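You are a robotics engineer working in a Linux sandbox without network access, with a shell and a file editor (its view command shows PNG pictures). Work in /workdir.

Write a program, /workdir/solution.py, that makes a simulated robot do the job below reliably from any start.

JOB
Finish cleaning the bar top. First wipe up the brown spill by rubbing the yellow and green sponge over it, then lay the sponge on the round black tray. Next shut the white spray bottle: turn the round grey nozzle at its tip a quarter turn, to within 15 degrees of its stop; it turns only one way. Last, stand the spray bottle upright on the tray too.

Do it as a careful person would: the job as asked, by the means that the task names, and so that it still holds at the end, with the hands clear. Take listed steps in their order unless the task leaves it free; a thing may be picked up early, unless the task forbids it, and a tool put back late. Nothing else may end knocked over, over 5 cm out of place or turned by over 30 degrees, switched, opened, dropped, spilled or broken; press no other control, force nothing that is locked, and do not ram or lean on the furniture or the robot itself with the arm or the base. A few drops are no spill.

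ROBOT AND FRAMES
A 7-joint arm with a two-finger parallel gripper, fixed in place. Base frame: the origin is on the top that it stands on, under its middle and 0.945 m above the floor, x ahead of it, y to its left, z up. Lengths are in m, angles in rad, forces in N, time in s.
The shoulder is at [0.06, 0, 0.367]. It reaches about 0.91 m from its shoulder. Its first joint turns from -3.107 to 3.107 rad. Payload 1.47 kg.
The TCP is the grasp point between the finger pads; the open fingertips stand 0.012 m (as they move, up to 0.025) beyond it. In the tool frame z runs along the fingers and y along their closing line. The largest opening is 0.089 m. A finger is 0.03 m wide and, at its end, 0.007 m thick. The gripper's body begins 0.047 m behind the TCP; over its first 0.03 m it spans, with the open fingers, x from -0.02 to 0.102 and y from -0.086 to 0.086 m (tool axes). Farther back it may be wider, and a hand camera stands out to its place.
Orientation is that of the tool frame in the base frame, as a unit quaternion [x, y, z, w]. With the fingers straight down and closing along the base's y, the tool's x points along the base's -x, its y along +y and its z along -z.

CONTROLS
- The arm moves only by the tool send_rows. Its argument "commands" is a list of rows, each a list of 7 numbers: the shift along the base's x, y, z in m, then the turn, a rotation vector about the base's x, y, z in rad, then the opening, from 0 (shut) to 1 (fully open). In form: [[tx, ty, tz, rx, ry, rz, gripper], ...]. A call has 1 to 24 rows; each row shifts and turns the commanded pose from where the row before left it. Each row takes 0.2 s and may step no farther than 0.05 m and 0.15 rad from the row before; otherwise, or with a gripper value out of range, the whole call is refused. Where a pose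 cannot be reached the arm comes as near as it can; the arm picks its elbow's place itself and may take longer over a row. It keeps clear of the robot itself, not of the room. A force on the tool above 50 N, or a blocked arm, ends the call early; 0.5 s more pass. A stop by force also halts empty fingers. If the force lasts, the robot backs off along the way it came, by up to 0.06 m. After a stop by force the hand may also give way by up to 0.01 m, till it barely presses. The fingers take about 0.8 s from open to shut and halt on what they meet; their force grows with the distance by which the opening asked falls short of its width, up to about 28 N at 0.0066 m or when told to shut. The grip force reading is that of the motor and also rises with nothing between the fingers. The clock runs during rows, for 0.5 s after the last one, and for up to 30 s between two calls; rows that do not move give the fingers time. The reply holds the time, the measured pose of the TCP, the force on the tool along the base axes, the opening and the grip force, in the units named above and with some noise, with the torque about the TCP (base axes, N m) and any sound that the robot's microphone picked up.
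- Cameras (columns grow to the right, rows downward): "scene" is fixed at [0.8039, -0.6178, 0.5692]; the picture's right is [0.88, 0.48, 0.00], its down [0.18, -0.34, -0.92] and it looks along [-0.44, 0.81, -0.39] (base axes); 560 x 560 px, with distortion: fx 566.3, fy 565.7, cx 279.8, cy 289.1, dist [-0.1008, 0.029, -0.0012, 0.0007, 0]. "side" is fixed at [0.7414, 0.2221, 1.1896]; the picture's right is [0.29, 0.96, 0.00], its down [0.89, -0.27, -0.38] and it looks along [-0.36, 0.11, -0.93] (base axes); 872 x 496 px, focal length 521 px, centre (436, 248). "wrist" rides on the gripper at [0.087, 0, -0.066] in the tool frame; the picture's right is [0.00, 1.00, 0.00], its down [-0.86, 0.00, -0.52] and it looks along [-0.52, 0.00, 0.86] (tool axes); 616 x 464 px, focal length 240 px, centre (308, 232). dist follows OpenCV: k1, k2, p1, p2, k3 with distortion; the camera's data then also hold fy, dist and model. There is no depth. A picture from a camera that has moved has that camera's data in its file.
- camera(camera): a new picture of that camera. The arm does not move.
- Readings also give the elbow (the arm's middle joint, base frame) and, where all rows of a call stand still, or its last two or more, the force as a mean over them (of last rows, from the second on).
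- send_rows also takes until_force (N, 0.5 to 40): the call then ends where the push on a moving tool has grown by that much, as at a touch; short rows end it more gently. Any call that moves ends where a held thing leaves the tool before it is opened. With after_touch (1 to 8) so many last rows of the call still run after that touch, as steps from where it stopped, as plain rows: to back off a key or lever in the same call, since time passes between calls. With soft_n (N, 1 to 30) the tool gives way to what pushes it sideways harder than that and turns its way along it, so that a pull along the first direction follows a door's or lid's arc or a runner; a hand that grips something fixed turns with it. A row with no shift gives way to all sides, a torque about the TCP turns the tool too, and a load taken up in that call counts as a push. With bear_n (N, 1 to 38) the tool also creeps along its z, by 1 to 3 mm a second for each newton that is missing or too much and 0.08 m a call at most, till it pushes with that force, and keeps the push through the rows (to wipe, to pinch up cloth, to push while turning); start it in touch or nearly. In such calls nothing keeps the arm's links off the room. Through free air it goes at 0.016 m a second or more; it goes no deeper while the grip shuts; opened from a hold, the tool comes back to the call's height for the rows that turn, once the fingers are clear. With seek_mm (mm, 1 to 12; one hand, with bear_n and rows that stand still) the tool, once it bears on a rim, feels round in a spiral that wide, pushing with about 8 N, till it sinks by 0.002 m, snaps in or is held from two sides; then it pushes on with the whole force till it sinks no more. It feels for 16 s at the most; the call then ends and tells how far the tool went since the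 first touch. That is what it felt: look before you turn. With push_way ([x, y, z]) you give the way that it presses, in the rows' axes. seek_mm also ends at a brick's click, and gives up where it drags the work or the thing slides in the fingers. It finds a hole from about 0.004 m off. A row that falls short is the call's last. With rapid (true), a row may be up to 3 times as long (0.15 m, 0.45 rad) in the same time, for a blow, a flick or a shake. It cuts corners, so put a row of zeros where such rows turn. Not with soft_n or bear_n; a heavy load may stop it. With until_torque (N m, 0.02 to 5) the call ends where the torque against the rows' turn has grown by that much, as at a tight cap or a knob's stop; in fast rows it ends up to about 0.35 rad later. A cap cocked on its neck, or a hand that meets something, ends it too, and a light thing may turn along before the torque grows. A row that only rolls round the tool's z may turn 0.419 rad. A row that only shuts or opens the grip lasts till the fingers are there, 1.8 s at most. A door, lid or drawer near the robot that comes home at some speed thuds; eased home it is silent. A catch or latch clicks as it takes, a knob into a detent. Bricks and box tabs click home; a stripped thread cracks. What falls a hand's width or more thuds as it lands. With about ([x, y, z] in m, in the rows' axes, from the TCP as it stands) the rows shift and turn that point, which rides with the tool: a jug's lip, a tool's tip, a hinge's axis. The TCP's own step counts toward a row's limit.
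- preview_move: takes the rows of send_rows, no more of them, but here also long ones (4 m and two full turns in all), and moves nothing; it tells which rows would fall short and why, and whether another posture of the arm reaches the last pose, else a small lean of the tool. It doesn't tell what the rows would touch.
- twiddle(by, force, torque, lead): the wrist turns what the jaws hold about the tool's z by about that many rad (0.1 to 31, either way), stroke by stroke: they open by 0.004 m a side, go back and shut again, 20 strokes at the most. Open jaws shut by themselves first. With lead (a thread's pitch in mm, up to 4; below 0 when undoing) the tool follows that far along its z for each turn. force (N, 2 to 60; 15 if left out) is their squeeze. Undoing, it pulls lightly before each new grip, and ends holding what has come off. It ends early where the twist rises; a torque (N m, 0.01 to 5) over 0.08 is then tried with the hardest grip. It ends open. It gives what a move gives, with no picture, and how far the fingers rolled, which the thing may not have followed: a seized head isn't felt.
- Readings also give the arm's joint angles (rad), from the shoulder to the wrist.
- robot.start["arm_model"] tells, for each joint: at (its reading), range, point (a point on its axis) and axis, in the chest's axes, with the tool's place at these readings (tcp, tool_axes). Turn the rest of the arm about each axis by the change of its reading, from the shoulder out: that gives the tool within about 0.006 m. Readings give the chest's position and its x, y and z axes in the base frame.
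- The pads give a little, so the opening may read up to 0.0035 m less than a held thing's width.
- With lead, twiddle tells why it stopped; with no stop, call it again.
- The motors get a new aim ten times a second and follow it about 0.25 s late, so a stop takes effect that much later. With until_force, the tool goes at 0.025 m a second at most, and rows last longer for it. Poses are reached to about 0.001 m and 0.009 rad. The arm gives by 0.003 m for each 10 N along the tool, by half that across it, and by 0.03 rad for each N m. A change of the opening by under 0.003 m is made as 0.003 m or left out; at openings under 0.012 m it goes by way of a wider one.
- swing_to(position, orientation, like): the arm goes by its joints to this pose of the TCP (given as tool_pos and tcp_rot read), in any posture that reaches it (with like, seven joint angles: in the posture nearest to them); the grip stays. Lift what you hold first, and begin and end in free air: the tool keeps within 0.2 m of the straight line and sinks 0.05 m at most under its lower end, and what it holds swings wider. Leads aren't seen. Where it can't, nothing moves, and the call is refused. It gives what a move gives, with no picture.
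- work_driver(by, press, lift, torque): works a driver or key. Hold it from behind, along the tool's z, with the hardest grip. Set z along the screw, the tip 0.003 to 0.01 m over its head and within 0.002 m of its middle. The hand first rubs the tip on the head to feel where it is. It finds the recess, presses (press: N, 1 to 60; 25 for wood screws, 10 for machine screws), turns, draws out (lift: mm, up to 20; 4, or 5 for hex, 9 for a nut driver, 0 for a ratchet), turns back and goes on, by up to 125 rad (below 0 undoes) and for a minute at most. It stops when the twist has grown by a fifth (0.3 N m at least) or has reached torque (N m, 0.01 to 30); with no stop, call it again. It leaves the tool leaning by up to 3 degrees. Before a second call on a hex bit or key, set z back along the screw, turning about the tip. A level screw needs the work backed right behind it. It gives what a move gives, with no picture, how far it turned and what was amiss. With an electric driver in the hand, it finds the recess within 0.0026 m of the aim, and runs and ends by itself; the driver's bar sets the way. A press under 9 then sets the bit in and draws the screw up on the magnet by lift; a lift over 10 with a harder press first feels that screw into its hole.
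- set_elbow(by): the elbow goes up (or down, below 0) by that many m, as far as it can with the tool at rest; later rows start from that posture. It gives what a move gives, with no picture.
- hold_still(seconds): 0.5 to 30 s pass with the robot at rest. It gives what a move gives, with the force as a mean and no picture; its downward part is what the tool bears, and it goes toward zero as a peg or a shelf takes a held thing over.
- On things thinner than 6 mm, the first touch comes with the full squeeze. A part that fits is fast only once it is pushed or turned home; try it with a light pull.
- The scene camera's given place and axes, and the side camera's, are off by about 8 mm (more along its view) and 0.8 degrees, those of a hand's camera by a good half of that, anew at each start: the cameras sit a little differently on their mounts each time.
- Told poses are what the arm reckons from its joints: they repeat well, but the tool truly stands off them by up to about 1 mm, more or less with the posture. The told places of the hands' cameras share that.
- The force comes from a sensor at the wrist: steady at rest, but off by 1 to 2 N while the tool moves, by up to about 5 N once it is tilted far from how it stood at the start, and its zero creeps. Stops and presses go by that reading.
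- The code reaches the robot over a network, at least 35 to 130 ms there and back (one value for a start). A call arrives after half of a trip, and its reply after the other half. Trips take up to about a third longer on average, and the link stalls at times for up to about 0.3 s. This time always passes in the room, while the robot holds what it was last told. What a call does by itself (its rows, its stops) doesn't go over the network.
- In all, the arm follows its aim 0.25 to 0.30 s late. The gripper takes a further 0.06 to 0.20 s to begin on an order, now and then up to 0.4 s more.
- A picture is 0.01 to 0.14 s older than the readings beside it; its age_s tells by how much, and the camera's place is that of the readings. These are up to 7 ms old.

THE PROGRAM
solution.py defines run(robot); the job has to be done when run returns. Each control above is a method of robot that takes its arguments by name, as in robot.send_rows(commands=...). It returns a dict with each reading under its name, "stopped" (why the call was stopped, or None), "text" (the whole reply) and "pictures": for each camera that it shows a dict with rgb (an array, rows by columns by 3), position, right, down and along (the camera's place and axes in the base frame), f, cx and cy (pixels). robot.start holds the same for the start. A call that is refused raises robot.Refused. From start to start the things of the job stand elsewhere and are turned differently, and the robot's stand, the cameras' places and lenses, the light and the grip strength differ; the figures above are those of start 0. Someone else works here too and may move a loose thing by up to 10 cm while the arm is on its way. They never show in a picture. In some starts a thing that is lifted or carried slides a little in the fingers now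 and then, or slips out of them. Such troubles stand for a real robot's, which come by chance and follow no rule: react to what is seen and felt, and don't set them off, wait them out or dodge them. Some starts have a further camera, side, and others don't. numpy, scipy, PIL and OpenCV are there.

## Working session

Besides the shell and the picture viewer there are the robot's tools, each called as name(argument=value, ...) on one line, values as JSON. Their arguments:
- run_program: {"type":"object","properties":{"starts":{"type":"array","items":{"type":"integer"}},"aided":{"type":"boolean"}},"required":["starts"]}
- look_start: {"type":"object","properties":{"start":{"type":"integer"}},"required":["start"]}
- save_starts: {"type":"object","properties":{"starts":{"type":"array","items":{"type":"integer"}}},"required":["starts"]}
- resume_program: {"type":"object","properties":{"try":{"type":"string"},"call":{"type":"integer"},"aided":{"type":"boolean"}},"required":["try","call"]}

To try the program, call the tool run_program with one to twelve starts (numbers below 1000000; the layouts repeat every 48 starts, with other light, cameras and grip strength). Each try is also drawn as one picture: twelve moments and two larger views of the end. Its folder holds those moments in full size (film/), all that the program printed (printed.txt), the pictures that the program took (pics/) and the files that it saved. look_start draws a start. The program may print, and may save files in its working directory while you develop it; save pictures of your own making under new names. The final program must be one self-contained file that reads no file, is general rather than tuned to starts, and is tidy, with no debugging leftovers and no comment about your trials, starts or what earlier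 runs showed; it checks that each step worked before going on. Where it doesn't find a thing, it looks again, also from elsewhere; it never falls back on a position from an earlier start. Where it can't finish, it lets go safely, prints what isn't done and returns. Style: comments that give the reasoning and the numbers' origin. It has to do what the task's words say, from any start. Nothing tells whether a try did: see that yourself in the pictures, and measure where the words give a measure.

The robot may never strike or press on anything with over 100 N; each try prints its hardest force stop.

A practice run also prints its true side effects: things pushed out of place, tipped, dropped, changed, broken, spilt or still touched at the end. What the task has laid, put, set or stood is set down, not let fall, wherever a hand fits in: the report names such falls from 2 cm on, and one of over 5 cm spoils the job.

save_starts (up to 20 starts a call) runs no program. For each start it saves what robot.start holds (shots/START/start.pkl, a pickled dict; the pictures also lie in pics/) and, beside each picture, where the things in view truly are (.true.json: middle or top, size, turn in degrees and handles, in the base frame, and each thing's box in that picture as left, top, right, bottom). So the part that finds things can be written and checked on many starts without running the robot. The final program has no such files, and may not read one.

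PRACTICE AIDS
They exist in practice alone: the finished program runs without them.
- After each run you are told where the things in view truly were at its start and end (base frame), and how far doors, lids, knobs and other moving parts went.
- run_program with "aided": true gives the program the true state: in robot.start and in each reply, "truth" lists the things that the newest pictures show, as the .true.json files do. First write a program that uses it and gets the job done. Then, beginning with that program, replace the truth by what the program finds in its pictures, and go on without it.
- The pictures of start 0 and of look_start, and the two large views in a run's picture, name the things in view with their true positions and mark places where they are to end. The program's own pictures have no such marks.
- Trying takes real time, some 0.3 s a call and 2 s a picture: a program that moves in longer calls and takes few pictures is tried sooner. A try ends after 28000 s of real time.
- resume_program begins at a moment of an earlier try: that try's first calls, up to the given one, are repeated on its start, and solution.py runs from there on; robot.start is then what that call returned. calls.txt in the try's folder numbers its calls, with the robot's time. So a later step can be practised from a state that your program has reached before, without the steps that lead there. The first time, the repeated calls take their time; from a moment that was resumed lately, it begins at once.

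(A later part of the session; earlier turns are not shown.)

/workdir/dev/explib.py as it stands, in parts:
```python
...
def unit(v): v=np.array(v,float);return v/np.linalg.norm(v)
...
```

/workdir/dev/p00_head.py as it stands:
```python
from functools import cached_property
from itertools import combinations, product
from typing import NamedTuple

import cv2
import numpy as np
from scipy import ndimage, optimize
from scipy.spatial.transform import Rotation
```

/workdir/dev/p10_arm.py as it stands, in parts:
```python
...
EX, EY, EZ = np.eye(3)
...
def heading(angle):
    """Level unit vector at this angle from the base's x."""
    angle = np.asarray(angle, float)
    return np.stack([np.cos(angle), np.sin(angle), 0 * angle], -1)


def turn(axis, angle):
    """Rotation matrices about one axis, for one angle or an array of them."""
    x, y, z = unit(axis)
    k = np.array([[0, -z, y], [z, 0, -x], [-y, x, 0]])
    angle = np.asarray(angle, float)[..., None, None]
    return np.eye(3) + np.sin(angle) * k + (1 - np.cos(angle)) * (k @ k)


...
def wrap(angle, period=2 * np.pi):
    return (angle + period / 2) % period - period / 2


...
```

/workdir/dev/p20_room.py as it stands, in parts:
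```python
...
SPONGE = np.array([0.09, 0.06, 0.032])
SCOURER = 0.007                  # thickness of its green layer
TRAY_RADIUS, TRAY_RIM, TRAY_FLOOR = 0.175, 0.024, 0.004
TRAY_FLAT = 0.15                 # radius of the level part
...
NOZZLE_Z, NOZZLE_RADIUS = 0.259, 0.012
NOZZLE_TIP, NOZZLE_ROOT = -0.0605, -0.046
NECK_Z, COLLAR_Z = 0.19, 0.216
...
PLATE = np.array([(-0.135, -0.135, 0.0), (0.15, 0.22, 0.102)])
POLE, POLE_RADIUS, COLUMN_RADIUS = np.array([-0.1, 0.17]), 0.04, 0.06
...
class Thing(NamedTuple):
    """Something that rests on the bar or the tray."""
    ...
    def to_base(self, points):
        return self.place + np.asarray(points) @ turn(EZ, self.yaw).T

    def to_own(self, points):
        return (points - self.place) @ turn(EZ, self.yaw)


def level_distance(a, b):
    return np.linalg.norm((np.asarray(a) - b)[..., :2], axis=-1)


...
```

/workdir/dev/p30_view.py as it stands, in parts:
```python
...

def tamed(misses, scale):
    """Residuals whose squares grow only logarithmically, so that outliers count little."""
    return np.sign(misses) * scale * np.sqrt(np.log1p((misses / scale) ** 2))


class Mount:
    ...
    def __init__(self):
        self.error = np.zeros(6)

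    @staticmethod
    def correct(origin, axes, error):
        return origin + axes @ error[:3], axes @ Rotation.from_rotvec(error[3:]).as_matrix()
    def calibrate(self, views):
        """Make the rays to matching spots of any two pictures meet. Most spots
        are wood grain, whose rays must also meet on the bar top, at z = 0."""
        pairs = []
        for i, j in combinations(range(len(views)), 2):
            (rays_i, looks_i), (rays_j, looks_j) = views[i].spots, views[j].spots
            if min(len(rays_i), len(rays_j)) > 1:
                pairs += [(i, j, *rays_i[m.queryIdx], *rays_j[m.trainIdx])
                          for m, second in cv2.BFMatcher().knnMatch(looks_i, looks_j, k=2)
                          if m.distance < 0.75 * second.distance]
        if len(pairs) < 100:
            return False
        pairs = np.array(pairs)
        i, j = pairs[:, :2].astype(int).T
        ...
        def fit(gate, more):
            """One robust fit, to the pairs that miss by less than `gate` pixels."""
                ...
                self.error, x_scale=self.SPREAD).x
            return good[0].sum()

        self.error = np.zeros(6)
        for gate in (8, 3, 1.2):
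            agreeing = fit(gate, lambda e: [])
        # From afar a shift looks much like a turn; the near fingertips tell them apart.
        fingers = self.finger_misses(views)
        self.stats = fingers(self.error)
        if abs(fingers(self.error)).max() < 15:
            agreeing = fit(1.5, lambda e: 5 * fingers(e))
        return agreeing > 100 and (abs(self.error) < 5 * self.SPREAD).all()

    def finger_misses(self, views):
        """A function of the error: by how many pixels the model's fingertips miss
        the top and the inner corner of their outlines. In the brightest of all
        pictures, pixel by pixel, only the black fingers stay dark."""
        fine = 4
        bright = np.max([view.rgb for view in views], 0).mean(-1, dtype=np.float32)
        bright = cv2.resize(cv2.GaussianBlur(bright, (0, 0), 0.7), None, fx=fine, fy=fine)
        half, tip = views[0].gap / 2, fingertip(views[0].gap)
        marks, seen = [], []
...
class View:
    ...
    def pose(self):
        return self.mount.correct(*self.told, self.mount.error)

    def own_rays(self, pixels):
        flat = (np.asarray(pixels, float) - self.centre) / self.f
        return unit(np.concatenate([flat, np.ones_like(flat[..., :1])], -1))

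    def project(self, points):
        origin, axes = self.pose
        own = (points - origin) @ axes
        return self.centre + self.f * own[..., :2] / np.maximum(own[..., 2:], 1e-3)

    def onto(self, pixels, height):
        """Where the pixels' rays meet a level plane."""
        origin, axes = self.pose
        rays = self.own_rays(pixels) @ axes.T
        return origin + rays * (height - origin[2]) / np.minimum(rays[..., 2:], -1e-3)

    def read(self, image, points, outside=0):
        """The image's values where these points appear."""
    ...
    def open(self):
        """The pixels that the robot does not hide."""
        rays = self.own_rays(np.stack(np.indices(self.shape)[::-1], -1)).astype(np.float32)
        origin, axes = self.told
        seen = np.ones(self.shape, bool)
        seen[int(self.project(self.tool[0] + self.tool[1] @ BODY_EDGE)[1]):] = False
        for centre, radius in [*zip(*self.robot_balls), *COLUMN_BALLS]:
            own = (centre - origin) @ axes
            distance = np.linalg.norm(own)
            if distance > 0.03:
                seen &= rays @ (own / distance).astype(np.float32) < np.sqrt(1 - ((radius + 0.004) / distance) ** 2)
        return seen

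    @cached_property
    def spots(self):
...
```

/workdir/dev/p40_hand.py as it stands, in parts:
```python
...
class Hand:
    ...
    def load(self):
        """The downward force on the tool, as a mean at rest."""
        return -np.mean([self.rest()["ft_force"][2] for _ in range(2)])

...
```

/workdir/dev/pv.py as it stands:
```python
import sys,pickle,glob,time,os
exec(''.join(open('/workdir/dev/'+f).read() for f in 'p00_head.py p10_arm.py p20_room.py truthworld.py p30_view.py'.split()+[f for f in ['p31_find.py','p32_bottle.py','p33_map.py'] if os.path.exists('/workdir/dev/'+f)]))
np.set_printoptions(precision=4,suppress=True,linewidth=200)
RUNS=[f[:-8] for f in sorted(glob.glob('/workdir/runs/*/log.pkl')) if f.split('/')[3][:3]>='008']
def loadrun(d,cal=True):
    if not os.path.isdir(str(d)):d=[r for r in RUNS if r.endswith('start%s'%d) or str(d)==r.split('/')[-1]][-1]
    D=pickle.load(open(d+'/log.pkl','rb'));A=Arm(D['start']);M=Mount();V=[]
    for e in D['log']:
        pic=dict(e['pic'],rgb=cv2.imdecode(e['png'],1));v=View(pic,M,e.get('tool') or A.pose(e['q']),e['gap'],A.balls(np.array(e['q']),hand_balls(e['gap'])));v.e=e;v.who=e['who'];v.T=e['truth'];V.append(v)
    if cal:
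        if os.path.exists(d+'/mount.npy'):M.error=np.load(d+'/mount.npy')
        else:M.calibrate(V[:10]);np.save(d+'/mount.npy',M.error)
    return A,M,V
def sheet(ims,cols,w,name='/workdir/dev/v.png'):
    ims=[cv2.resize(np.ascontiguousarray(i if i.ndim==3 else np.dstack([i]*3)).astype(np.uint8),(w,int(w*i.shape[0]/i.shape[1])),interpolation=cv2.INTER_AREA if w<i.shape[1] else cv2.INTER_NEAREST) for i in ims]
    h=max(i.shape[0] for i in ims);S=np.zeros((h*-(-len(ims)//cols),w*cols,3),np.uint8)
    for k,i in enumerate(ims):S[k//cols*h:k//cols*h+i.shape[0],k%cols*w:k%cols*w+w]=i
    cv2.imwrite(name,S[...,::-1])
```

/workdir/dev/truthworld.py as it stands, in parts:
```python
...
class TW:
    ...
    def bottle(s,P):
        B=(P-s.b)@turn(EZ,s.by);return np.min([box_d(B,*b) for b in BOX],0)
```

View /workdir/dev/v.png

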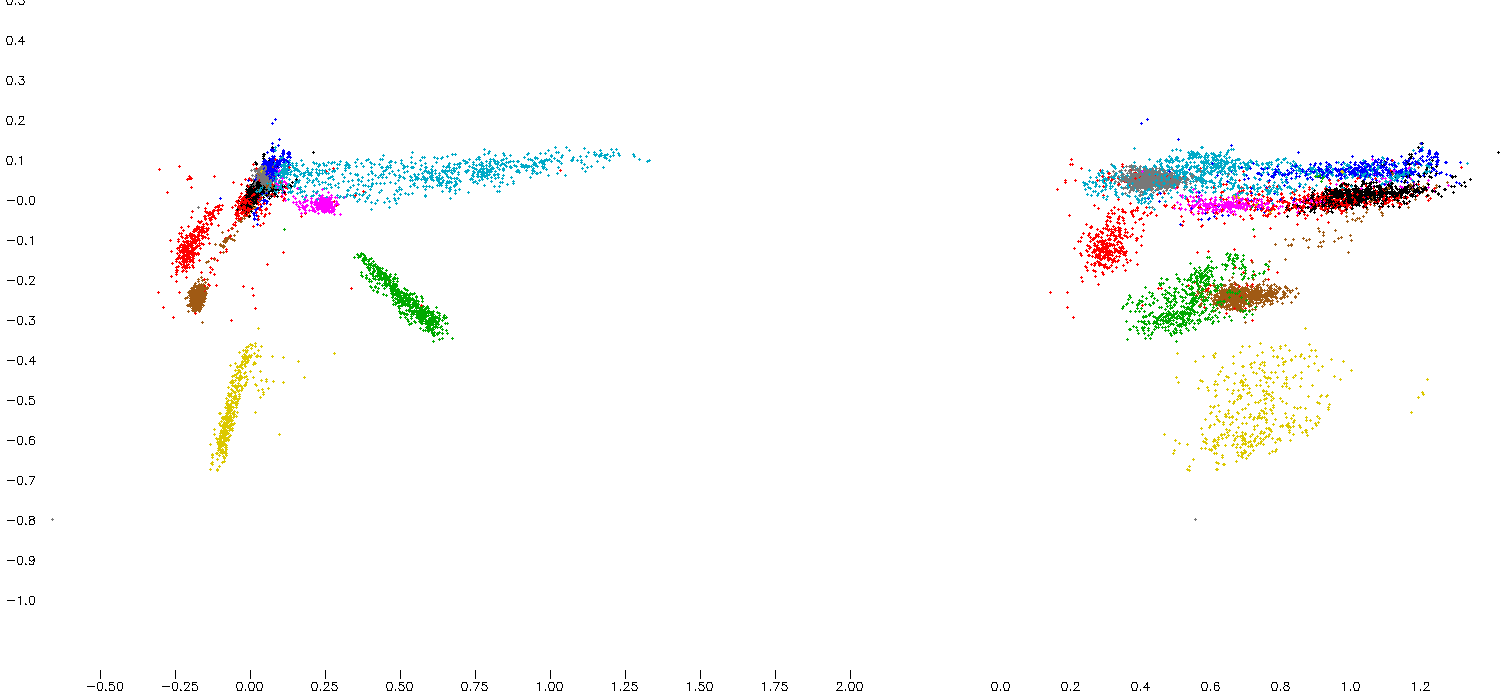

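```bash
cd /workdir/dev; export OMP_NUM_THREADS=1; python3 - <<'E'
s=open('p30_view.py').read()
s=s.replace('''        self.error = np.zeros(6)

    @staticmethod''','''        self.error = np.zeros(6)
        self.bar_colour = np.full(3, 215.0)

    @staticmethod''')
s=s.replace('''        pairs = []
        for i, j in combinations''','''        pairs = []
        self.balance(views)
        for i, j in combinations''')
s=s.replace('''    def finger_misses(self, views):''','''    def balance(self, views):
        """The pale bar top, which is the brightest fifth of what is not burnt
        out, is the yardstick for all colours, whatever the light."""
        pixels = np.concatenate([view.rgb[view.open][::7] for view in views]).astype(float)
        pixels = pixels[pixels.max(1) < 252]
        self.bar_colour = np.median(pixels[pixels.sum(1) > np.percentile(pixels.sum(1), 80)], 0)

    def finger_misses(self, views):''')
s=s.replace('''        self.stats = fingers(self.error)
        if abs(fingers(self.error)).max() < 15:
''','''        self.stats = off = fingers(self.error)
        if abs(off).max() < 15 and abs(off[:2] - off[2:]).max() < 3.5:
''')
s=s.replace('''        return seen

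''','''        for outline in (box_corners(*PLATE), box_corners([*POLE - 0.03, 0.1], [*POLE + 0.03, 0.5])):
            if ((outline - origin) @ axes[:, 2]).min() > 0.02:
                hull = cv2.convexHull(self.project(outline).astype(np.int32))
                seen &= cv2.fillConvexPoly(np.ones(self.shape, np.uint8), hull, 0) > 0
        return seen

    @cached_property
    def tints(self):
        """Lightness, log(green / red) and log(blue / green), against the bar top."""
        colour = cv2.GaussianBlur((self.rgb / self.mount.bar_colour).astype(np.float32), (0, 0), 0.6) + 0.02
        red, green, blue = np.moveaxis(colour, -1, 0)
        return green, np.log(green / red), np.log(blue / green)

    # The colours, each from 0 to 1. In the two tints the bar and all that is white,
    # grey or black lie at (0, 0) to (0.1, 0.1), the scourer near (0.5, -0.25), the
    # foam (-0.05, -0.5), the collar (0.8, 0.07), the spill (-0.17, -0.24), and the
    # floor (-0.2, -0.12) at a lightness of 0.3. The limits lie between these.

    @cached_property
    def green(self):
        _, a, b = self.tints
        return ramp(a, 0.12, 0.3) * ramp(b, -0.04, -0.11)

    @cached_property
    def yellow(self):
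        _, a, b = self.tints
        return ramp(a - 0.8 * b, 0.1, 0.22) * ramp(b, -0.12, -0.25) * (1 - self.green)

    @cached_property
    def teal(self):
        light, a, b = self.tints
        return ramp(a, 0.25, 0.45) * ramp(b, -0.1, -0.04) * ramp(light, 0.06, 0.1)

    @cached_property
    def brown(self):
        light, a, b = self.tints
        return (ramp(b, -0.07, -0.15) * ramp(a, -0.04, -0.1) * ramp(a, -0.36, -0.28)
                * ramp(light, 0.4, 0.5) * (1 - self.yellow))

    @cached_property
    def black(self):
        light, a, b = self.tints
        return ramp(light, 0.72, 0.58) * ramp(a + b, -0.14, -0.04) * ramp(a, 0.28, 0.2)

''')
s=s.replace('''def tamed(''','''def ramp(values, zero, one):
    return np.clip((values - zero) / (one - zero), 0, 1)


def box_corners(low, high):
    return np.array(list(product(*zip(low, high))), float)


def tamed(''',1)
open('p30_view.py','w').write(s)
s=open('pv.py').read()
s=s.replace("M.error=np.load(d+'/mount.npy')","M.error=np.load(d+'/mount.npy');M.balance(V[:10])")
open('pv.py','w').write(s)
E
cat > p31_find.py <<'E'
# ---------------------------------------------------------------- finding things

def level_grid(height, step, middle=(0.45, 0), half=(0.7, 1.0)):
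    """Points on a level plane; by default over all that is in reach."""
    x, y = (m + np.arange(-h, h + step / 2, step) for m, h in zip(middle, half))
    return np.stack(np.broadcast_arrays(x[:, None], y, height), -1)


def votes(views, colour, points):
    """For each point: the sum of this colour over the views, and how many see it."""
    seen = [view.read(view.open, points) for view in views]
    return (sum(view.read(getattr(view, colour), points) * s for view, s in zip(views, seen)), sum(seen))


def find_tray(views, near=None):
    """The place where a black disc of the tray's size fits best, with none round it."""
    step = 0.004
    grid = level_grid(TRAY_RIM, step) if near is None else level_grid(TRAY_RIM, step, near.place, (0.36, 0.36))
    black, seen = votes(views, "black", grid)
    radius = level_distance(level_grid(0, step, (0, 0), (0.2, 0.2)), 0)
    inside, round_it = ramp(radius, TRAY_RADIUS + step / 2, TRAY_RADIUS - step / 2), radius < 0.2
    share = np.minimum(seen, 1) * (2 * black / np.maximum(seen, 1e-6) - 1)
    score = cv2.filter2D(share, -1, (2 * inside - 1) * round_it, borderType=cv2.BORDER_CONSTANT)
    if near is not None:
        # Where too little of the rim shows, the tray is taken to have stayed.
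        score -= 1500 * level_distance(grid, near.place)
    place = grid.reshape(-1, 3)[score.argmax()] * [1, 1, 0]
    distance = level_distance(grid, place)
    within, ring = distance < TRAY_RADIUS, abs(distance - TRAY_RADIUS - 0.015) < 0.008
    if (np.minimum(seen, 1)[within].mean() > (0.6 if near is None else 0.15)
            and black[within].sum() > 0.6 * seen[within].sum() and black[ring].sum() <= 0.4 * seen[ring].sum()):
        return Thing(place)
    return None


def find_spill(views):
    """Points all over the spill. The cork coaster has its colour and size, but
    is speckled, so the smoothest brown patch is taken."""
    step = 0.003
    grid = level_grid(0, step)
    brown, seen = votes(views, "brown", grid)
    patches, count = ndimage.label(ndimage.binary_opening(brown > np.maximum(0.4 * seen, 1.3), iterations=2))
    best, least = None, SPECKLED
    for k in 1 + np.nonzero(np.bincount(patches.ravel(), minlength=count + 1)[1:] * step ** 2 > 0.0025)[0]:
        patch = ndimage.binary_fill_holes(patches == k)
        inner = grid[ndimage.binary_erosion(patch, iterations=4)]
        speckle = []
        for view in views:
            light = view.tints[0]
            grain = abs(cv2.GaussianBlur(light, (0, 0), 0.7) / cv2.GaussianBlur(light, (0, 0), 2) - 1)
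            if len(inner) > 20 and view.read(view.brown * view.open, inner).mean() > 0.85:
                speckle.append(np.median(view.read(grain, inner)))
        if DEBUG: print('   patch',grid[patch].mean(0),patch.sum()*step**2,np.round(speckle,4))
        if speckle and np.median(speckle) < least:
            best, least = grid[patch], np.median(speckle)
    return best


def spill_remains(views, spill):
    """The points round the former spill that are brown in any view (a lamp's
    glare can hide them in another), and the share of it that the views show."""
    step = 0.002
    grid = level_grid(0, step, spill.mean(0), np.ptp(spill, axis=0) / 2 + 0.03)
    brown, seen = np.zeros(grid.shape[:2], bool), np.zeros(len(spill), bool)
    for view in views:
        clear = view.open & ~ndimage.binary_dilation(view.green + view.yellow > 0.5, iterations=4)
        brown |= view.read(view.brown * clear, grid) > 0.5
        seen |= view.read(clear, spill) > 0.5
    return grid[ndimage.binary_opening(brown, np.ones((2, 2)))], seen.mean()


# How the sponge is turned from lying flat, green side up, in each way it can rest.
SPONGE_RESTS = {"flat": np.eye(3), "flipped": turn(EX, np.pi), "side": turn(EX, np.pi / 2),
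                "end": turn(EY, np.pi / 2) @ turn(EX, np.pi / 2)}


def sponge_height(rest):
    return abs(SPONGE_RESTS[rest][2]) @ SPONGE


def sponge_skin(step=0.003):
    """Points on the sponge about its middle, their normals times area, and which are green."""
    points, normals = [], []
    for axis, side in product(range(3), (-1, 1)):
        counts = np.where(np.arange(3) == axis, 1, np.round(SPONGE / step)).astype(int)
        face = ((np.indices(counts).reshape(3, -1).T + 0.5) / counts - 0.5) * SPONGE
        face[:, axis] = side * SPONGE[axis] / 2
        points.append(face)
        normals.append(0 * face + side * np.eye(3)[axis] * SPONGE.prod() / SPONGE[axis] / len(face))
    points = np.concatenate(points)
    return points, np.concatenate(normals), points[:, 2] > SPONGE[2] / 2 - SCOURER


def find_sponge(views, tray=None, rests=tuple(SPONGE_RESTS)):
    """The pose in which the sponge's model covers the most green and yellow
    pixels and the fewest others."""
    skin, normals, is_green = sponge_skin()
    # Red: what a green point earns; green: what a yellow one earns; blue: seen at all.
    gains = [np.dstack([2 * v.green + 1.2 * v.yellow - 1, 2 * v.yellow + 1.2 * v.green - 1, 1 + 0 * v.green])
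             * v.open[..., None] for v in views]

    def thing(x, rest):
        on_tray = tray is not None and level_distance(x[:2], tray.place[:2]) < TRAY_FLAT
        return Thing(np.array([x[0], x[1], TRAY_FLOOR * on_tray]), x[2], rest)

    def cover(x, rest, used):
        """Pixels matched less pixels missed, pixels seen, and pixels in all."""
        own = SPONGE_RESTS[rest].T
        points = thing(x, rest).to_base(skin @ own + sponge_height(rest) / 2 * EZ)
        facing, sums = normals @ own @ turn(EZ, x[2]).T, np.zeros(3)
        for k in used:
            rays = views[k].pose[0] - points
            area = np.maximum((rays * facing).sum(1), 0) * views[k].f ** 2 / (rays ** 2).sum(1) ** 1.5
            gain = views[k].read(gains[k], points)
            sums += area @ np.where(is_green, gain[:, 0], gain[:, 1]), area @ gain[:, 2], area.sum()
        return sums

    guesses = []
    for view in views:
        blobs, count = ndimage.label(ndimage.binary_opening((view.green + view.yellow > 0.5) & view.open))
        for k in 1 + np.nonzero(np.bincount(blobs.ravel())[1:] > 100)[0]:
            place = view.onto(np.argwhere(blobs == k).mean(0)[::-1], 0.025)
            size = (blobs == k).sum() * (np.linalg.norm(place - view.pose[0]) / view.f) ** 2
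            if (0.0012 < size < 0.04 and level_distance(place, 0) < 1.2
                    and all(level_distance(place, other) > 0.025 for other in guesses)):
                guesses.append(place)
    trials = []
    for place, rest in product(guesses, rests):
        used = [k for k, view in enumerate(views) if view.read(1 + 0 * view.green, place[None])[0]]
        turns = np.arange(0, 2 * np.pi if rest in ("side", "end") else np.pi, np.pi / 8)
        score, yaw = max((cover(np.array([*place[:2], yaw]), rest, used)[0], yaw) for yaw in turns)
        trials.append((score, np.array([*place[:2], yaw]), rest, used))
    best, most = None, 0
    for _, x, rest, used in sorted(trials, key=lambda trial: -trial[0])[:5]:
        x = optimize.minimize(lambda x: -cover(x, rest, used)[0], x, method="Nelder-Mead", options=dict(
            initial_simplex=x + np.vstack([np.zeros(3), np.diag([0.012, 0.012, 0.3])]), xatol=5e-4, fatol=1)).x
        score, seen, whole = cover(x, rest, used)
        if DEBUG: print('   sponge',x,rest,score,score/seen,seen/whole)
        if score > max(most, 0.55 * seen) and seen > 0.3 * whole:
            best, most = thing(x, rest), score
    return best

SPECKLED=1;DEBUG=0
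E
cat > c7.py <<'E'
import pv
from pv import *
for d in RUNS:
    A,M,V=loadrun(d);W=TW(V[9].T);t=time.time();tr=find_tray(V[:10]);t1=time.time();pv.DEBUG=1;sp=find_spill(V[:10]);pv.DEBUG=0;t2=time.time();s=find_sponge(V[:10],tr,['flat']);t3=time.time()
    print(d[-8:],'tray',tr and np.round((tr.place-W.o)*1e3,1),'spill',sp is not None and np.round((sp.mean(0)-W.spill)*1e3),'sponge',s and (np.round((s.place-W.s)*1e3,1),round(np.degrees(wrap(s.yaw-W.sy,np.pi)))),'%.1f %.1f %.1f'%(t1-t,t2-t1,t3-t2),flush=True)
E
python3 c7.py
```

```text
   patch [0.4036 0.1123 0.    ] 0.008154 [0.0187 0.0209 0.0193 0.0208 0.0202 0.0303 0.0186 0.0189 0.0179]
   patch [0.4328 0.4526 0.    ] 0.008343 [0.0027 0.0043 0.0034 0.003  0.0037 0.0032 0.0032]
8_start0 tray [-2. -4.  0.] spill [5. 4. 0.] sponge (array([ 1.4, -3.9,  0. ]), 0) 0.2 0.4 0.8
   patch [0.4035 0.1125 0.    ] 0.008118 [0.0153 0.0183 0.0155 0.0174 0.0181 0.0243 0.0151 0.0163 0.016 ]
   patch [0.4317 0.4534 0.    ] 0.008397 [0.0056 0.0054 0.0062 0.0059 0.0054 0.0052 0.006 ]
8_start1 tray [-2. -4.  0.] spill [4. 5. 0.] sponge (array([-1.3, -1.1,  0. ]), 1) 0.2 0.3 0.8
   patch [0.4031 0.1133 0.    ] 0.007956 [0.0097 0.0112 0.0099 0.0102 0.0106 0.0189 0.0097 0.0097 0.0089]
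   patch [0.4315 0.4536 0.    ] 0.008019 [0.0043 0.0044 0.004  0.0033 0.0048 0.0032 0.0041]
8_start2 tray [-2. -4.  0.] spill [4. 5. 0.] sponge (array([-1. , -1.4,  0. ]), -1) 0.2 0.3 0.8
   patch [ 0.264  -0.2057  0.    ] 0.007956 [0.017  0.0178 0.0169 0.017  0.0176 0.0131 0.0151 0.0155]
   patch [0.5261 0.016  0.    ] 0.0081 [0.0035 0.0026 0.0031 0.0027 0.0033 0.0025]
8_start3 tray [-2.  4.  0.] spill [6. 1. 0.] sponge (array([-2.2, -1.2,  0. ]), 0) 0.2 0.3 0.8
   patch [ 0.3949 -0.4146  0.    ] 0.008127 [0.0062 0.0021 0.0042 0.0036 0.0026 0.0021 0.0029]
   patch [ 0.7377 -0.4443  0.    ] 0.008055 [0.0109 0.0103 0.0151 0.0134 0.015 ]
   patch [0.9646 0.6177 0.    ] 0.0038970000000000003 []
   patch [1.0536 0.4598 0.    ] 0.019404 []
   patch [1.1115 0.6077 0.    ] 0.00882 []
_start52 tray [2. 4. 0.] spill [-4.  6.  0.] sponge (array([3. , 0.4, 0. ]), 0) 0.2 0.3 1.1
   patch [ 0.5746 -0.02    0.    ] 0.008271 [0.0043 0.0035 0.0044 0.004  0.0039 0.0041 0.004 ]
   patch [0.838  0.2019 0.    ] 0.008163 [0.0117 0.0125 0.0125 0.0134 0.0133 0.0145 0.0096]
_start53 tray [ 2. -4.  0.] spill [-5. -5.  0.] sponge (array([ 4.1, -2. ,  0. ]), 0) 0.2 0.3 1.0
   patch [0.4036 0.1112 0.    ] 0.007992 [0.0102 0.0119 0.01   0.0106 0.011  0.017  0.0099 0.0108 0.0102]
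   patch [0.4323 0.4505 0.    ] 0.008028 [0.005  0.0057 0.0054 0.0048 0.0057 0.0052 0.0052]
_start54 tray [-2. -8.  0.] spill [5. 2. 0.] sponge (array([-0.8, -4. ,  0. ]), 0) 0.2 0.3 0.9
   patch [ 0.3922 -0.4135  0.    ] 0.008334 [0.0047 0.0028 0.0037 0.0042 0.0029 0.0032]
   patch [ 0.7346 -0.444   0.    ] 0.0081 [0.0155 0.0139 0.0158]
_start55 tray [-2.  4.  0.] spill [-7.  7.  0.] sponge (array([1. , 0.9, 0. ]), 0) 0.2 0.3 1.2
   patch [0.4044 0.1119 0.    ] 0.008145 [0.02   0.0214 0.0209 0.0212 0.0213 0.0273 0.0193 0.0201 0.0197]
   patch [0.4335 0.4525 0.    ] 0.00819 [0.0036 0.0036 0.0041 0.0033 0.0038 0.0041 0.0036]
_start56 tray [-2. -4.  0.] spill [6. 4. 0.] sponge (array([ 1.2, -3.6,  0. ]), 0) 0.2 0.3 0.8
   patch [ 0.3224 -0.345   0.    ] 0.008073 [0.0031 0.0025 0.0032 0.0035 0.0025 0.0025 0.0032]
   patch [ 0.6647 -0.3745  0.    ] 0.008082 [0.0087 0.0095 0.0099 0.0115 0.0116 0.0116]
_start57 tray [0. 1. 0.] spill [-7.  5.  0.] sponge (array([0.5, 0.3, 0. ]), -1) 0.2 0.3 1.2
   patch [0.4037 0.1113 0.    ] 0.008118 [0.0144 0.0159 0.0142 0.0152 0.0146 0.0223 0.0142 0.0141 0.0143]
   patch [0.4326 0.4516 0.    ] 0.00819 [0.0028 0.0036 0.0039 0.003  0.0031 0.0031 0.0029]
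_start61 tray [-2. -4.  0.] spill [5. 3. 0.] sponge (array([-0.8, -3.5,  0. ]), 0) 0.2 0.2 0.8
   patch [0.4048 0.1133 0.    ] 0.008172 [0.0128 0.0146 0.0137 0.0138 0.0144 0.0212 0.0126 0.0136 0.0117]
   patch [0.4347 0.4542 0.    ] 0.009342 [0.0024 0.0033 0.0037 0.0026 0.0033 0.0034 0.0028]
_start64 tray [-2. -4.  0.] spill [7. 5. 0.] sponge (array([ 1.4, -1.4,  0. ]), 1) 0.2 0.3 0.8
   patch [0.4042 0.1138 0.    ] 0.008091000000000001 [0.0164 0.0176 0.0164 0.0176 0.017  0.025  0.0162 0.0174 0.0155]
   patch [0.4326 0.4547 0.    ] 0.008064 [0.0036 0.0058 0.005  0.0048 0.0046 0.0045 0.0042]
_start67 tray [-2. -4.  0.] spill [5. 6. 0.] sponge (array([-0.9, -0.7,  0. ]), 0) 0.2 0.2 0.9
   patch [0.4041 0.1128 0.    ] 0.007929 [0.0096 0.0113 0.0086 0.0101 0.0102 0.0178 0.0094 0.0105 0.0095]
   patch [0.4328 0.4533 0.    ] 0.00774 [0.005  0.007  0.005  0.0042 0.0061 0.0051 0.005 ]
_start70 tray [-2. -4.  0.] spill [5. 4. 0.] sponge (array([-1.2, -2. ,  0. ]), 0) 0.2 0.3 0.8
   patch [ 0.0414 -0.9405  0.    ] 0.020601 [0.0067]
   patch [ 0.1062 -0.8345  0.    ] 0.0046890000000000005 [0.0054]
   patch [ 0.3648 -0.205   0.    ] 0.00792 [0.0108 0.0127 0.0107 0.0111 0.0122 0.0115 0.0106 0.0109 0.0106]
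   patch [0.6255 0.0164 0.    ] 0.007758 [0.0031 0.0024 0.0026 0.0021 0.0022 0.0024 0.0033]
_start83 tray [-2.  4.  0.] spill [6. 1. 0.] sponge (array([-1.9,  0.4,  0. ]), 0) 0.2 0.3 0.8
   patch [0.404  0.1126 0.    ] 0.008028 [0.0157 0.0186 0.0161 0.0173 0.0176 0.0255 0.0158 0.0158 0.0152]
   patch [0.4328 0.4533 0.    ] 0.008118 [0.0023 0.0034 0.0023 0.003  0.0026 0.0025]
_start86 tray [-2. -4.  0.] spill [5. 4. 0.] sponge (array([-0. , -1.7,  0. ]), 0) 0.2 0.3 0.8
```

```bash
cd /workdir/dev; export OMP_NUM_THREADS=1; python3 - <<'E'
s=open('p31_find.py').read()
a=s.index('def find_spill');b=s.index('def spill_remains')
s=s[:a]+'''def find_spill(views):
    """Points all over the spill: the smoothest brown patch with pale bar top round
    it. The cork coaster has its colour and size, but is more speckled than wood."""
    step = 0.003
    grid = level_grid(0, step)
    brown, seen = votes(views, "brown", grid)
    patches, _ = ndimage.label(ndimage.binary_opening(brown > np.maximum(0.4 * seen, 1.3), iterations=2))
    grains = [abs(cv2.GaussianBlur(view.tints[0], (0, 0), 0.7) / cv2.GaussianBlur(view.tints[0], (0, 0), 2) - 1)
              for view in views]
    best, least = None, 1.5
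    for k in 1 + np.nonzero(np.bincount(patches.ravel())[1:] * step ** 2 > 0.0025)[0]:
        patch = ndimage.binary_fill_holes(patches == k)
        inner = grid[ndimage.binary_erosion(patch, iterations=4)]
        ring = grid[abs(ndimage.distance_transform_edt(~patch) * step - 0.025) < 0.008]
        speckle = []
        for view, grain in zip(views, grains):
            pale = ring[view.read((view.tints[0] > 0.8) & view.open, ring) > 0.99]
            if len(inner) and view.read(view.brown * view.open, inner).mean() > 0.85 and len(pale) > len(ring) / 2:
                speckle.append(np.median(view.read(grain, inner)) / np.median(view.read(grain, pale) + 0.001))
        if DEBUG: print('   patch',grid[patch].mean(0),len(speckle),np.median(speckle))
        if len(speckle) > 1 and np.median(speckle) < least:
            best, least = grid[patch], np.median(speckle)
    return best


'''+s[b:]
open('p31_find.py','w').write(s)
E
python3 c7.py 2>&1 | grep patch | awk '{printf "%s/%.2f ", $(NF-1),$NF}'; echo
cat > p32_bottle.py <<'E'
# ---------------------------------------------------------------- seeing the bottle

def rod(axis, middle, radius, ends):
    """Corners of a cylinder along x or z."""
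    ring = radius * heading(np.arange(20) * np.pi / 10)
    ring = ring if axis is EZ else ring[:, [2, 0, 1]]
    return np.concatenate([middle + ring + end * axis for end in ends])


def slab(outline, half_width, bevel):
    """Corners of a flat part with this side outline (x, z) and bevelled edges."""
    outline = np.array(outline)
    inner = outline - bevel * np.sign(outline - outline.mean(0))
    return np.array([(x, side * y, z) for side in (-1, 1)
                     for ring, y in ((outline, half_width - bevel), (inner, half_width)) for x, z in ring])


WHITE, GREY, TEAL = 1, 2, 3
# The bottle's upper half as convex parts, traced from rectified close views.
BOTTLE_PARTS = [(colour, corners, ConvexHull(corners).equations) for colour, corners in (
    (GREY, rod(EX, NOZZLE_Z * EZ, NOZZLE_RADIUS, (NOZZLE_TIP, NOZZLE_ROOT))),
    (WHITE, slab([(-.046, .246), (-.046, .270), (.025, .268), (.037, .26), (.042, .24), (.015, .236)], .012, .002)),
    (WHITE, slab([(.015, .237), (.042, .24), (.042, .228), (.035, .225)], .012, .002)),
    (TEAL, rod(EZ, 0, 0.011, (0.227, 0.24))),
    (TEAL, rod(EZ, 0, 0.0165, (0.205, 0.227))),
    (TEAL, slab([(-.042, .246), (-.033, .246), (-.04, .218), (-.048, .218)], .006, .001)),
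    (TEAL, slab([(-.048, .218), (-.04, .218), (-.042, .198), (-.048, .198)], .006, .001)),
    (WHITE, rod(EZ, 0, 0.014, (0.178, 0.205))))]


def bottle_colours(view, bottle, pixels):
    """The colour of the model that each pixel's ray meets first, or 0."""
    origin, axes = view.pose
    start, rays = bottle.to_own(origin), view.own_rays(pixels) @ axes.T @ turn(EZ, bottle.yaw)
    colours, nearest = np.zeros(len(rays), int), np.full(len(rays), np.inf)
    for colour, _, planes in BOTTLE_PARTS:
        rate = rays @ planes[:, :3].T + 1e-12
        far = -(planes[:, :3] @ start + planes[:, 3]) / rate
        enters, leaves = np.where(rate < 0, far, 0).max(1), np.where(rate > 0, far, np.inf).min(1)
        hit = (enters < leaves) & (enters < nearest)
        colours[hit], nearest[hit] = colour, enters[hit]
    return colours


def bottle_edges(view, bottle):
    """Points on the model's outlines that this view should show (bottle's frame),
    their outward normals in the picture, and the colours inside and outside."""
    points, normals, own = [], [], []
    for colour, corners, _ in BOTTLE_PARTS:
        pixels = view.project(bottle.to_base(corners))
        hull = cv2.convexHull(pixels.astype(np.float32), returnPoints=False)[:, 0]
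        hull = np.append(hull, hull[0])
        sides = np.diff(pixels[hull], axis=0)
        length = np.concatenate([[0], np.linalg.norm(sides, axis=1).cumsum()])
        at = np.arange(0.5, length[-1], max(2.5, length[-1] / 100))
        points.append(np.column_stack([np.interp(at, length, c) for c in corners[hull].T]))
        normals.append(unit(sides[np.searchsorted(length, at) - 1, ::-1] * [1, -1]))
        own += [colour] * len(at)
    points, normals = np.concatenate(points), np.concatenate(normals)
    pixels = view.project(bottle.to_base(points))
    inside, outside = (bottle_colours(view, bottle, pixels + side * normals) for side in (-0.5, 0.5))
    shown = (inside == own) & (outside != own) & (view.read(view.open, bottle.to_base(points)) > 0.99)
    return points[shown], normals[shown], inside[shown], outside[shown]


def edge_strengths(view, pixels, normals, inside, outside, offsets):
    """How much like the model's edge the picture looks, from 0 to 1, at these
    offsets along each normal: a change of teal the right way round where the
    model has one, else any step in lightness or tint."""
    line = pixels[:, None] + offsets[:, None] * normals[:, None]
    within, beyond = (cv2.remap(view.edge_layers, (line + side * normals[:, None]).astype(np.float32), None,
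                                cv2.INTER_LINEAR, borderMode=cv2.BORDER_REPLICATE) for side in (-1, 1))
    step = within - beyond
    teal = ((inside == TEAL) * 1.0 - (outside == TEAL))[:, None]
    plain = np.linalg.norm(step[..., :3], axis=-1)
    return np.where(teal != 0, np.clip(teal * step[..., 3], 0, 1) ** 0.5 * plain / (plain + 0.15),
                    plain / (plain + 0.1))


def align_bottle(views, bottle, reach, count):
    """The pose within `reach` metres (and as far round, at the nozzle) whose
    outlines lie best on the pictures' edges, and the sum of their strengths."""
    units = np.array([1, 1, 1 / 0.045])
    moves = np.array(list(product(np.linspace(-reach, reach, count), repeat=3)))
    total = np.zeros(len(moves))
    for view in views:
        points, normals, inside, outside = bottle_edges(view, bottle)
        if len(points):
            pixels = view.project(bottle.to_base(points))
            rates = [((view.project(Thing(bottle.place + d * [1, 1, 0], bottle.yaw + d[2]).to_base(points))
                       - pixels) * normals).sum(1) / 1e-4 for d in np.diag(1e-4 * units)]
            shifts = np.round(4 * moves @ rates).astype(int)
            most = abs(shifts).max()
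            table = edge_strengths(view, pixels, normals, inside, outside, np.arange(-most, most + 1) / 4)
            # A coarse search must not step over an edge.
            table = ndimage.maximum_filter1d(table, 1 + 2 * int(0.5 * most / count), axis=1)
            total += table[np.arange(len(points)), shifts + most].sum(1)
    best = (total * (1 - 0.02 * np.linalg.norm(moves / reach, axis=1))).argmax()
    x, y, turned = moves[best] * units
    return Thing(bottle.place + [x, y, 0], bottle.yaw + turned), total[best]


def bottle_match(views, bottle):
    """How well the pictures bear a pose out: the mean strength of its edges,
    and the share of its teal that is teal."""
    strengths, teal = [], []
    for view in views:
        points, normals, inside, outside = bottle_edges(view, bottle)
        if len(points):
            pixels = view.project(bottle.to_base(points))
            strengths += list(edge_strengths(view, pixels, normals, inside, outside, np.linspace(-1, 1, 5)).max(1))
            deeper = (pixels - 1.5 * normals)[inside == TEAL]
            teal += list(ndimage.map_coordinates(view.teal, deeper.T[::-1], order=1))
    return (np.mean(strengths), np.mean(teal)) if len(strengths) > 40 and len(teal) > 8 else (0, 0)


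def fit_bottle(views, guess):
    """The bottle's exact pose, if it stands within about 0.015 m of the guess."""
    for reach, count in ((0.012, 13), (0.004, 9), (0.0012, 9)):
        guess, _ = align_bottle(views, guess, reach, count)
    edges, teal = bottle_match(views, guess)
    if DEBUG: print('   fit',guess,edges,teal)
    return guess if edges > 0.45 and teal > 0.55 else None


def find_bottle(views, floor=0.0):
    """Look for teal at the collar's height, where the views agree on it, and try
    the model there in all headings. The label, a can and a dish are teal too."""
    grid = level_grid(floor + COLLAR_Z, 0.004)
    teal = ndimage.gaussian_filter(votes(views, "teal", grid)[0], 2)
    peaks = np.argwhere((teal == ndimage.maximum_filter(teal, 7)) & (teal > 0.25 * teal.max()) & (teal > 0.1))
    trials = []
    for i, j in sorted(peaks, key=lambda p: -teal[tuple(p)])[:6]:
        used = sorted(views, key=lambda v: -v.read(v.teal * v.open, grid[i - 4:i + 5, j - 4:j + 5]).sum())[:4]
        for yaw in np.arange(16) * np.pi / 8:
            trials.append(align_bottle(used, Thing(grid[i, j] - COLLAR_Z * EZ, yaw), 0.012, 7) + (used,))
    fits = [(fit_bottle(used, guess), used) for guess, _, used in sorted(trials, key=lambda t: -t[1])[:6]]
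    fits = [(np.prod(bottle_match(used, bottle)), bottle) for bottle, used in fits if bottle is not None]
    return max(fits, key=lambda fit: fit[0])[1] if fits else None

E
python3 - <<'E'
s=open('p30_view.py').read()
s=s.replace('''    @cached_property
    def spots(self):''','''    @cached_property
    def edge_layers(self):
        light, a, b = self.tints
        return np.dstack([np.log(light), a, b, self.teal])

    @cached_property
    def spots(self):''')
open('p30_view.py','w').write(s)
E
sed -i 's/^from scipy.spatial.transform/from scipy.spatial import ConvexHull\nfrom scipy.spatial.transform/' p00_head.py
cat >> pv.py <<'E'
def truebottle(v):
    W=TW(v.T);return Thing(W.b+(v.T['spray bottle']['centre'][2]-.135)*EZ*(v.T['spray bottle']['centre'][2]>.1375),W.by)
def drawb(v,b,r=70,k=3):
    u=np.round(v.project(b.to_base([-.012,0,.235]))).astype(int);I=np.pad(v.rgb,((r,r),(r,r),(0,0)))[max(u[1],0):max(u[1],0)+2*r,max(u[0],0):max(u[0],0)+2*r]
    if I.size==0:return np.zeros((2*r*k,2*r*k,3),np.uint8)
    I=cv2.resize(I,None,fx=k,fy=k,interpolation=cv2.INTER_CUBIC);P,n,i,o=bottle_edges(v,b)
    for p,c in zip(v.project(b.to_base(P)),i):cv2.circle(I,tuple(np.round((p-np.maximum(u,0)+r+.5)*k-.5).astype(int)),1,[0,(255,0,0),(255,0,255),(255,255,0)][c],-1)
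    return I
E
cat > c8.py <<'E'
from pv import *
ims=[]
for s in (56,86,83):
    A,M,V=loadrun(s)
    S=[v for v in V if 'bottle' in v.who and 'see_tray' not in v.who]
    b=fit_bottle(S[:2],truebottle(S[0]));print(b,truebottle(S[0]))
    for v in S[:3]+S[6:7]:ims.append(drawb(v,b,80,3))
sheet(ims,4,400)
E
python3 c8.py
```

```text
9/2.31 7/0.59 8/1.93 7/0.95 7/1.32 7/0.75 8/2.01 6/0.46 7/0.49 3/2.18 0/0.00 0/0.00 0/0.00 7/0.75 7/1.79 8/1.39 7/0.87 6/0.75 3/2.39 9/2.32 7/0.61 7/0.56 5/1.85 8/1.85 7/0.62 8/1.89 7/0.60 6/2.03 7/0.68 7/1.18 7/0.80 0/0.00 0/0.00 9/1.34 7/0.55 7/2.08 6/0.54 
Thing(place=array([0.2451, 0.1352, 0.    ]), yaw=np.float64(-1.1189084582407587), rest='flat') Thing(place=array([0.2421, 0.1375, 0.    ]), yaw=np.float64(-1.1344640137963142), rest='flat')
None Thing(place=array([0.324 , 0.2935, 0.    ]), yaw=np.float64(0.10471975511965978), rest='flat')Traceback (most recent call last):
  File "/workdir/dev/c8.py", line 7, in <module>
    for v in S[:3]+S[6:7]:ims.append(drawb(v,b,80,3))
                                     ~~~~~^^^^^^^^^^
  File "/workdir/dev/pv.py", line 22, in drawb
    u=np.round(v.project(b.to_base([-.012,0,.235]))).astype(int);I=np.pad(v.rgb,((r,r),(r,r),(0,0)))[max(u[1],0):max(u[1],0)+2*r,max(u[0],0):max(u[0],0)+2*r]
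                         ^^^^^^^^^
AttributeError: 'NoneType' object has no attribute 'to_base'
```

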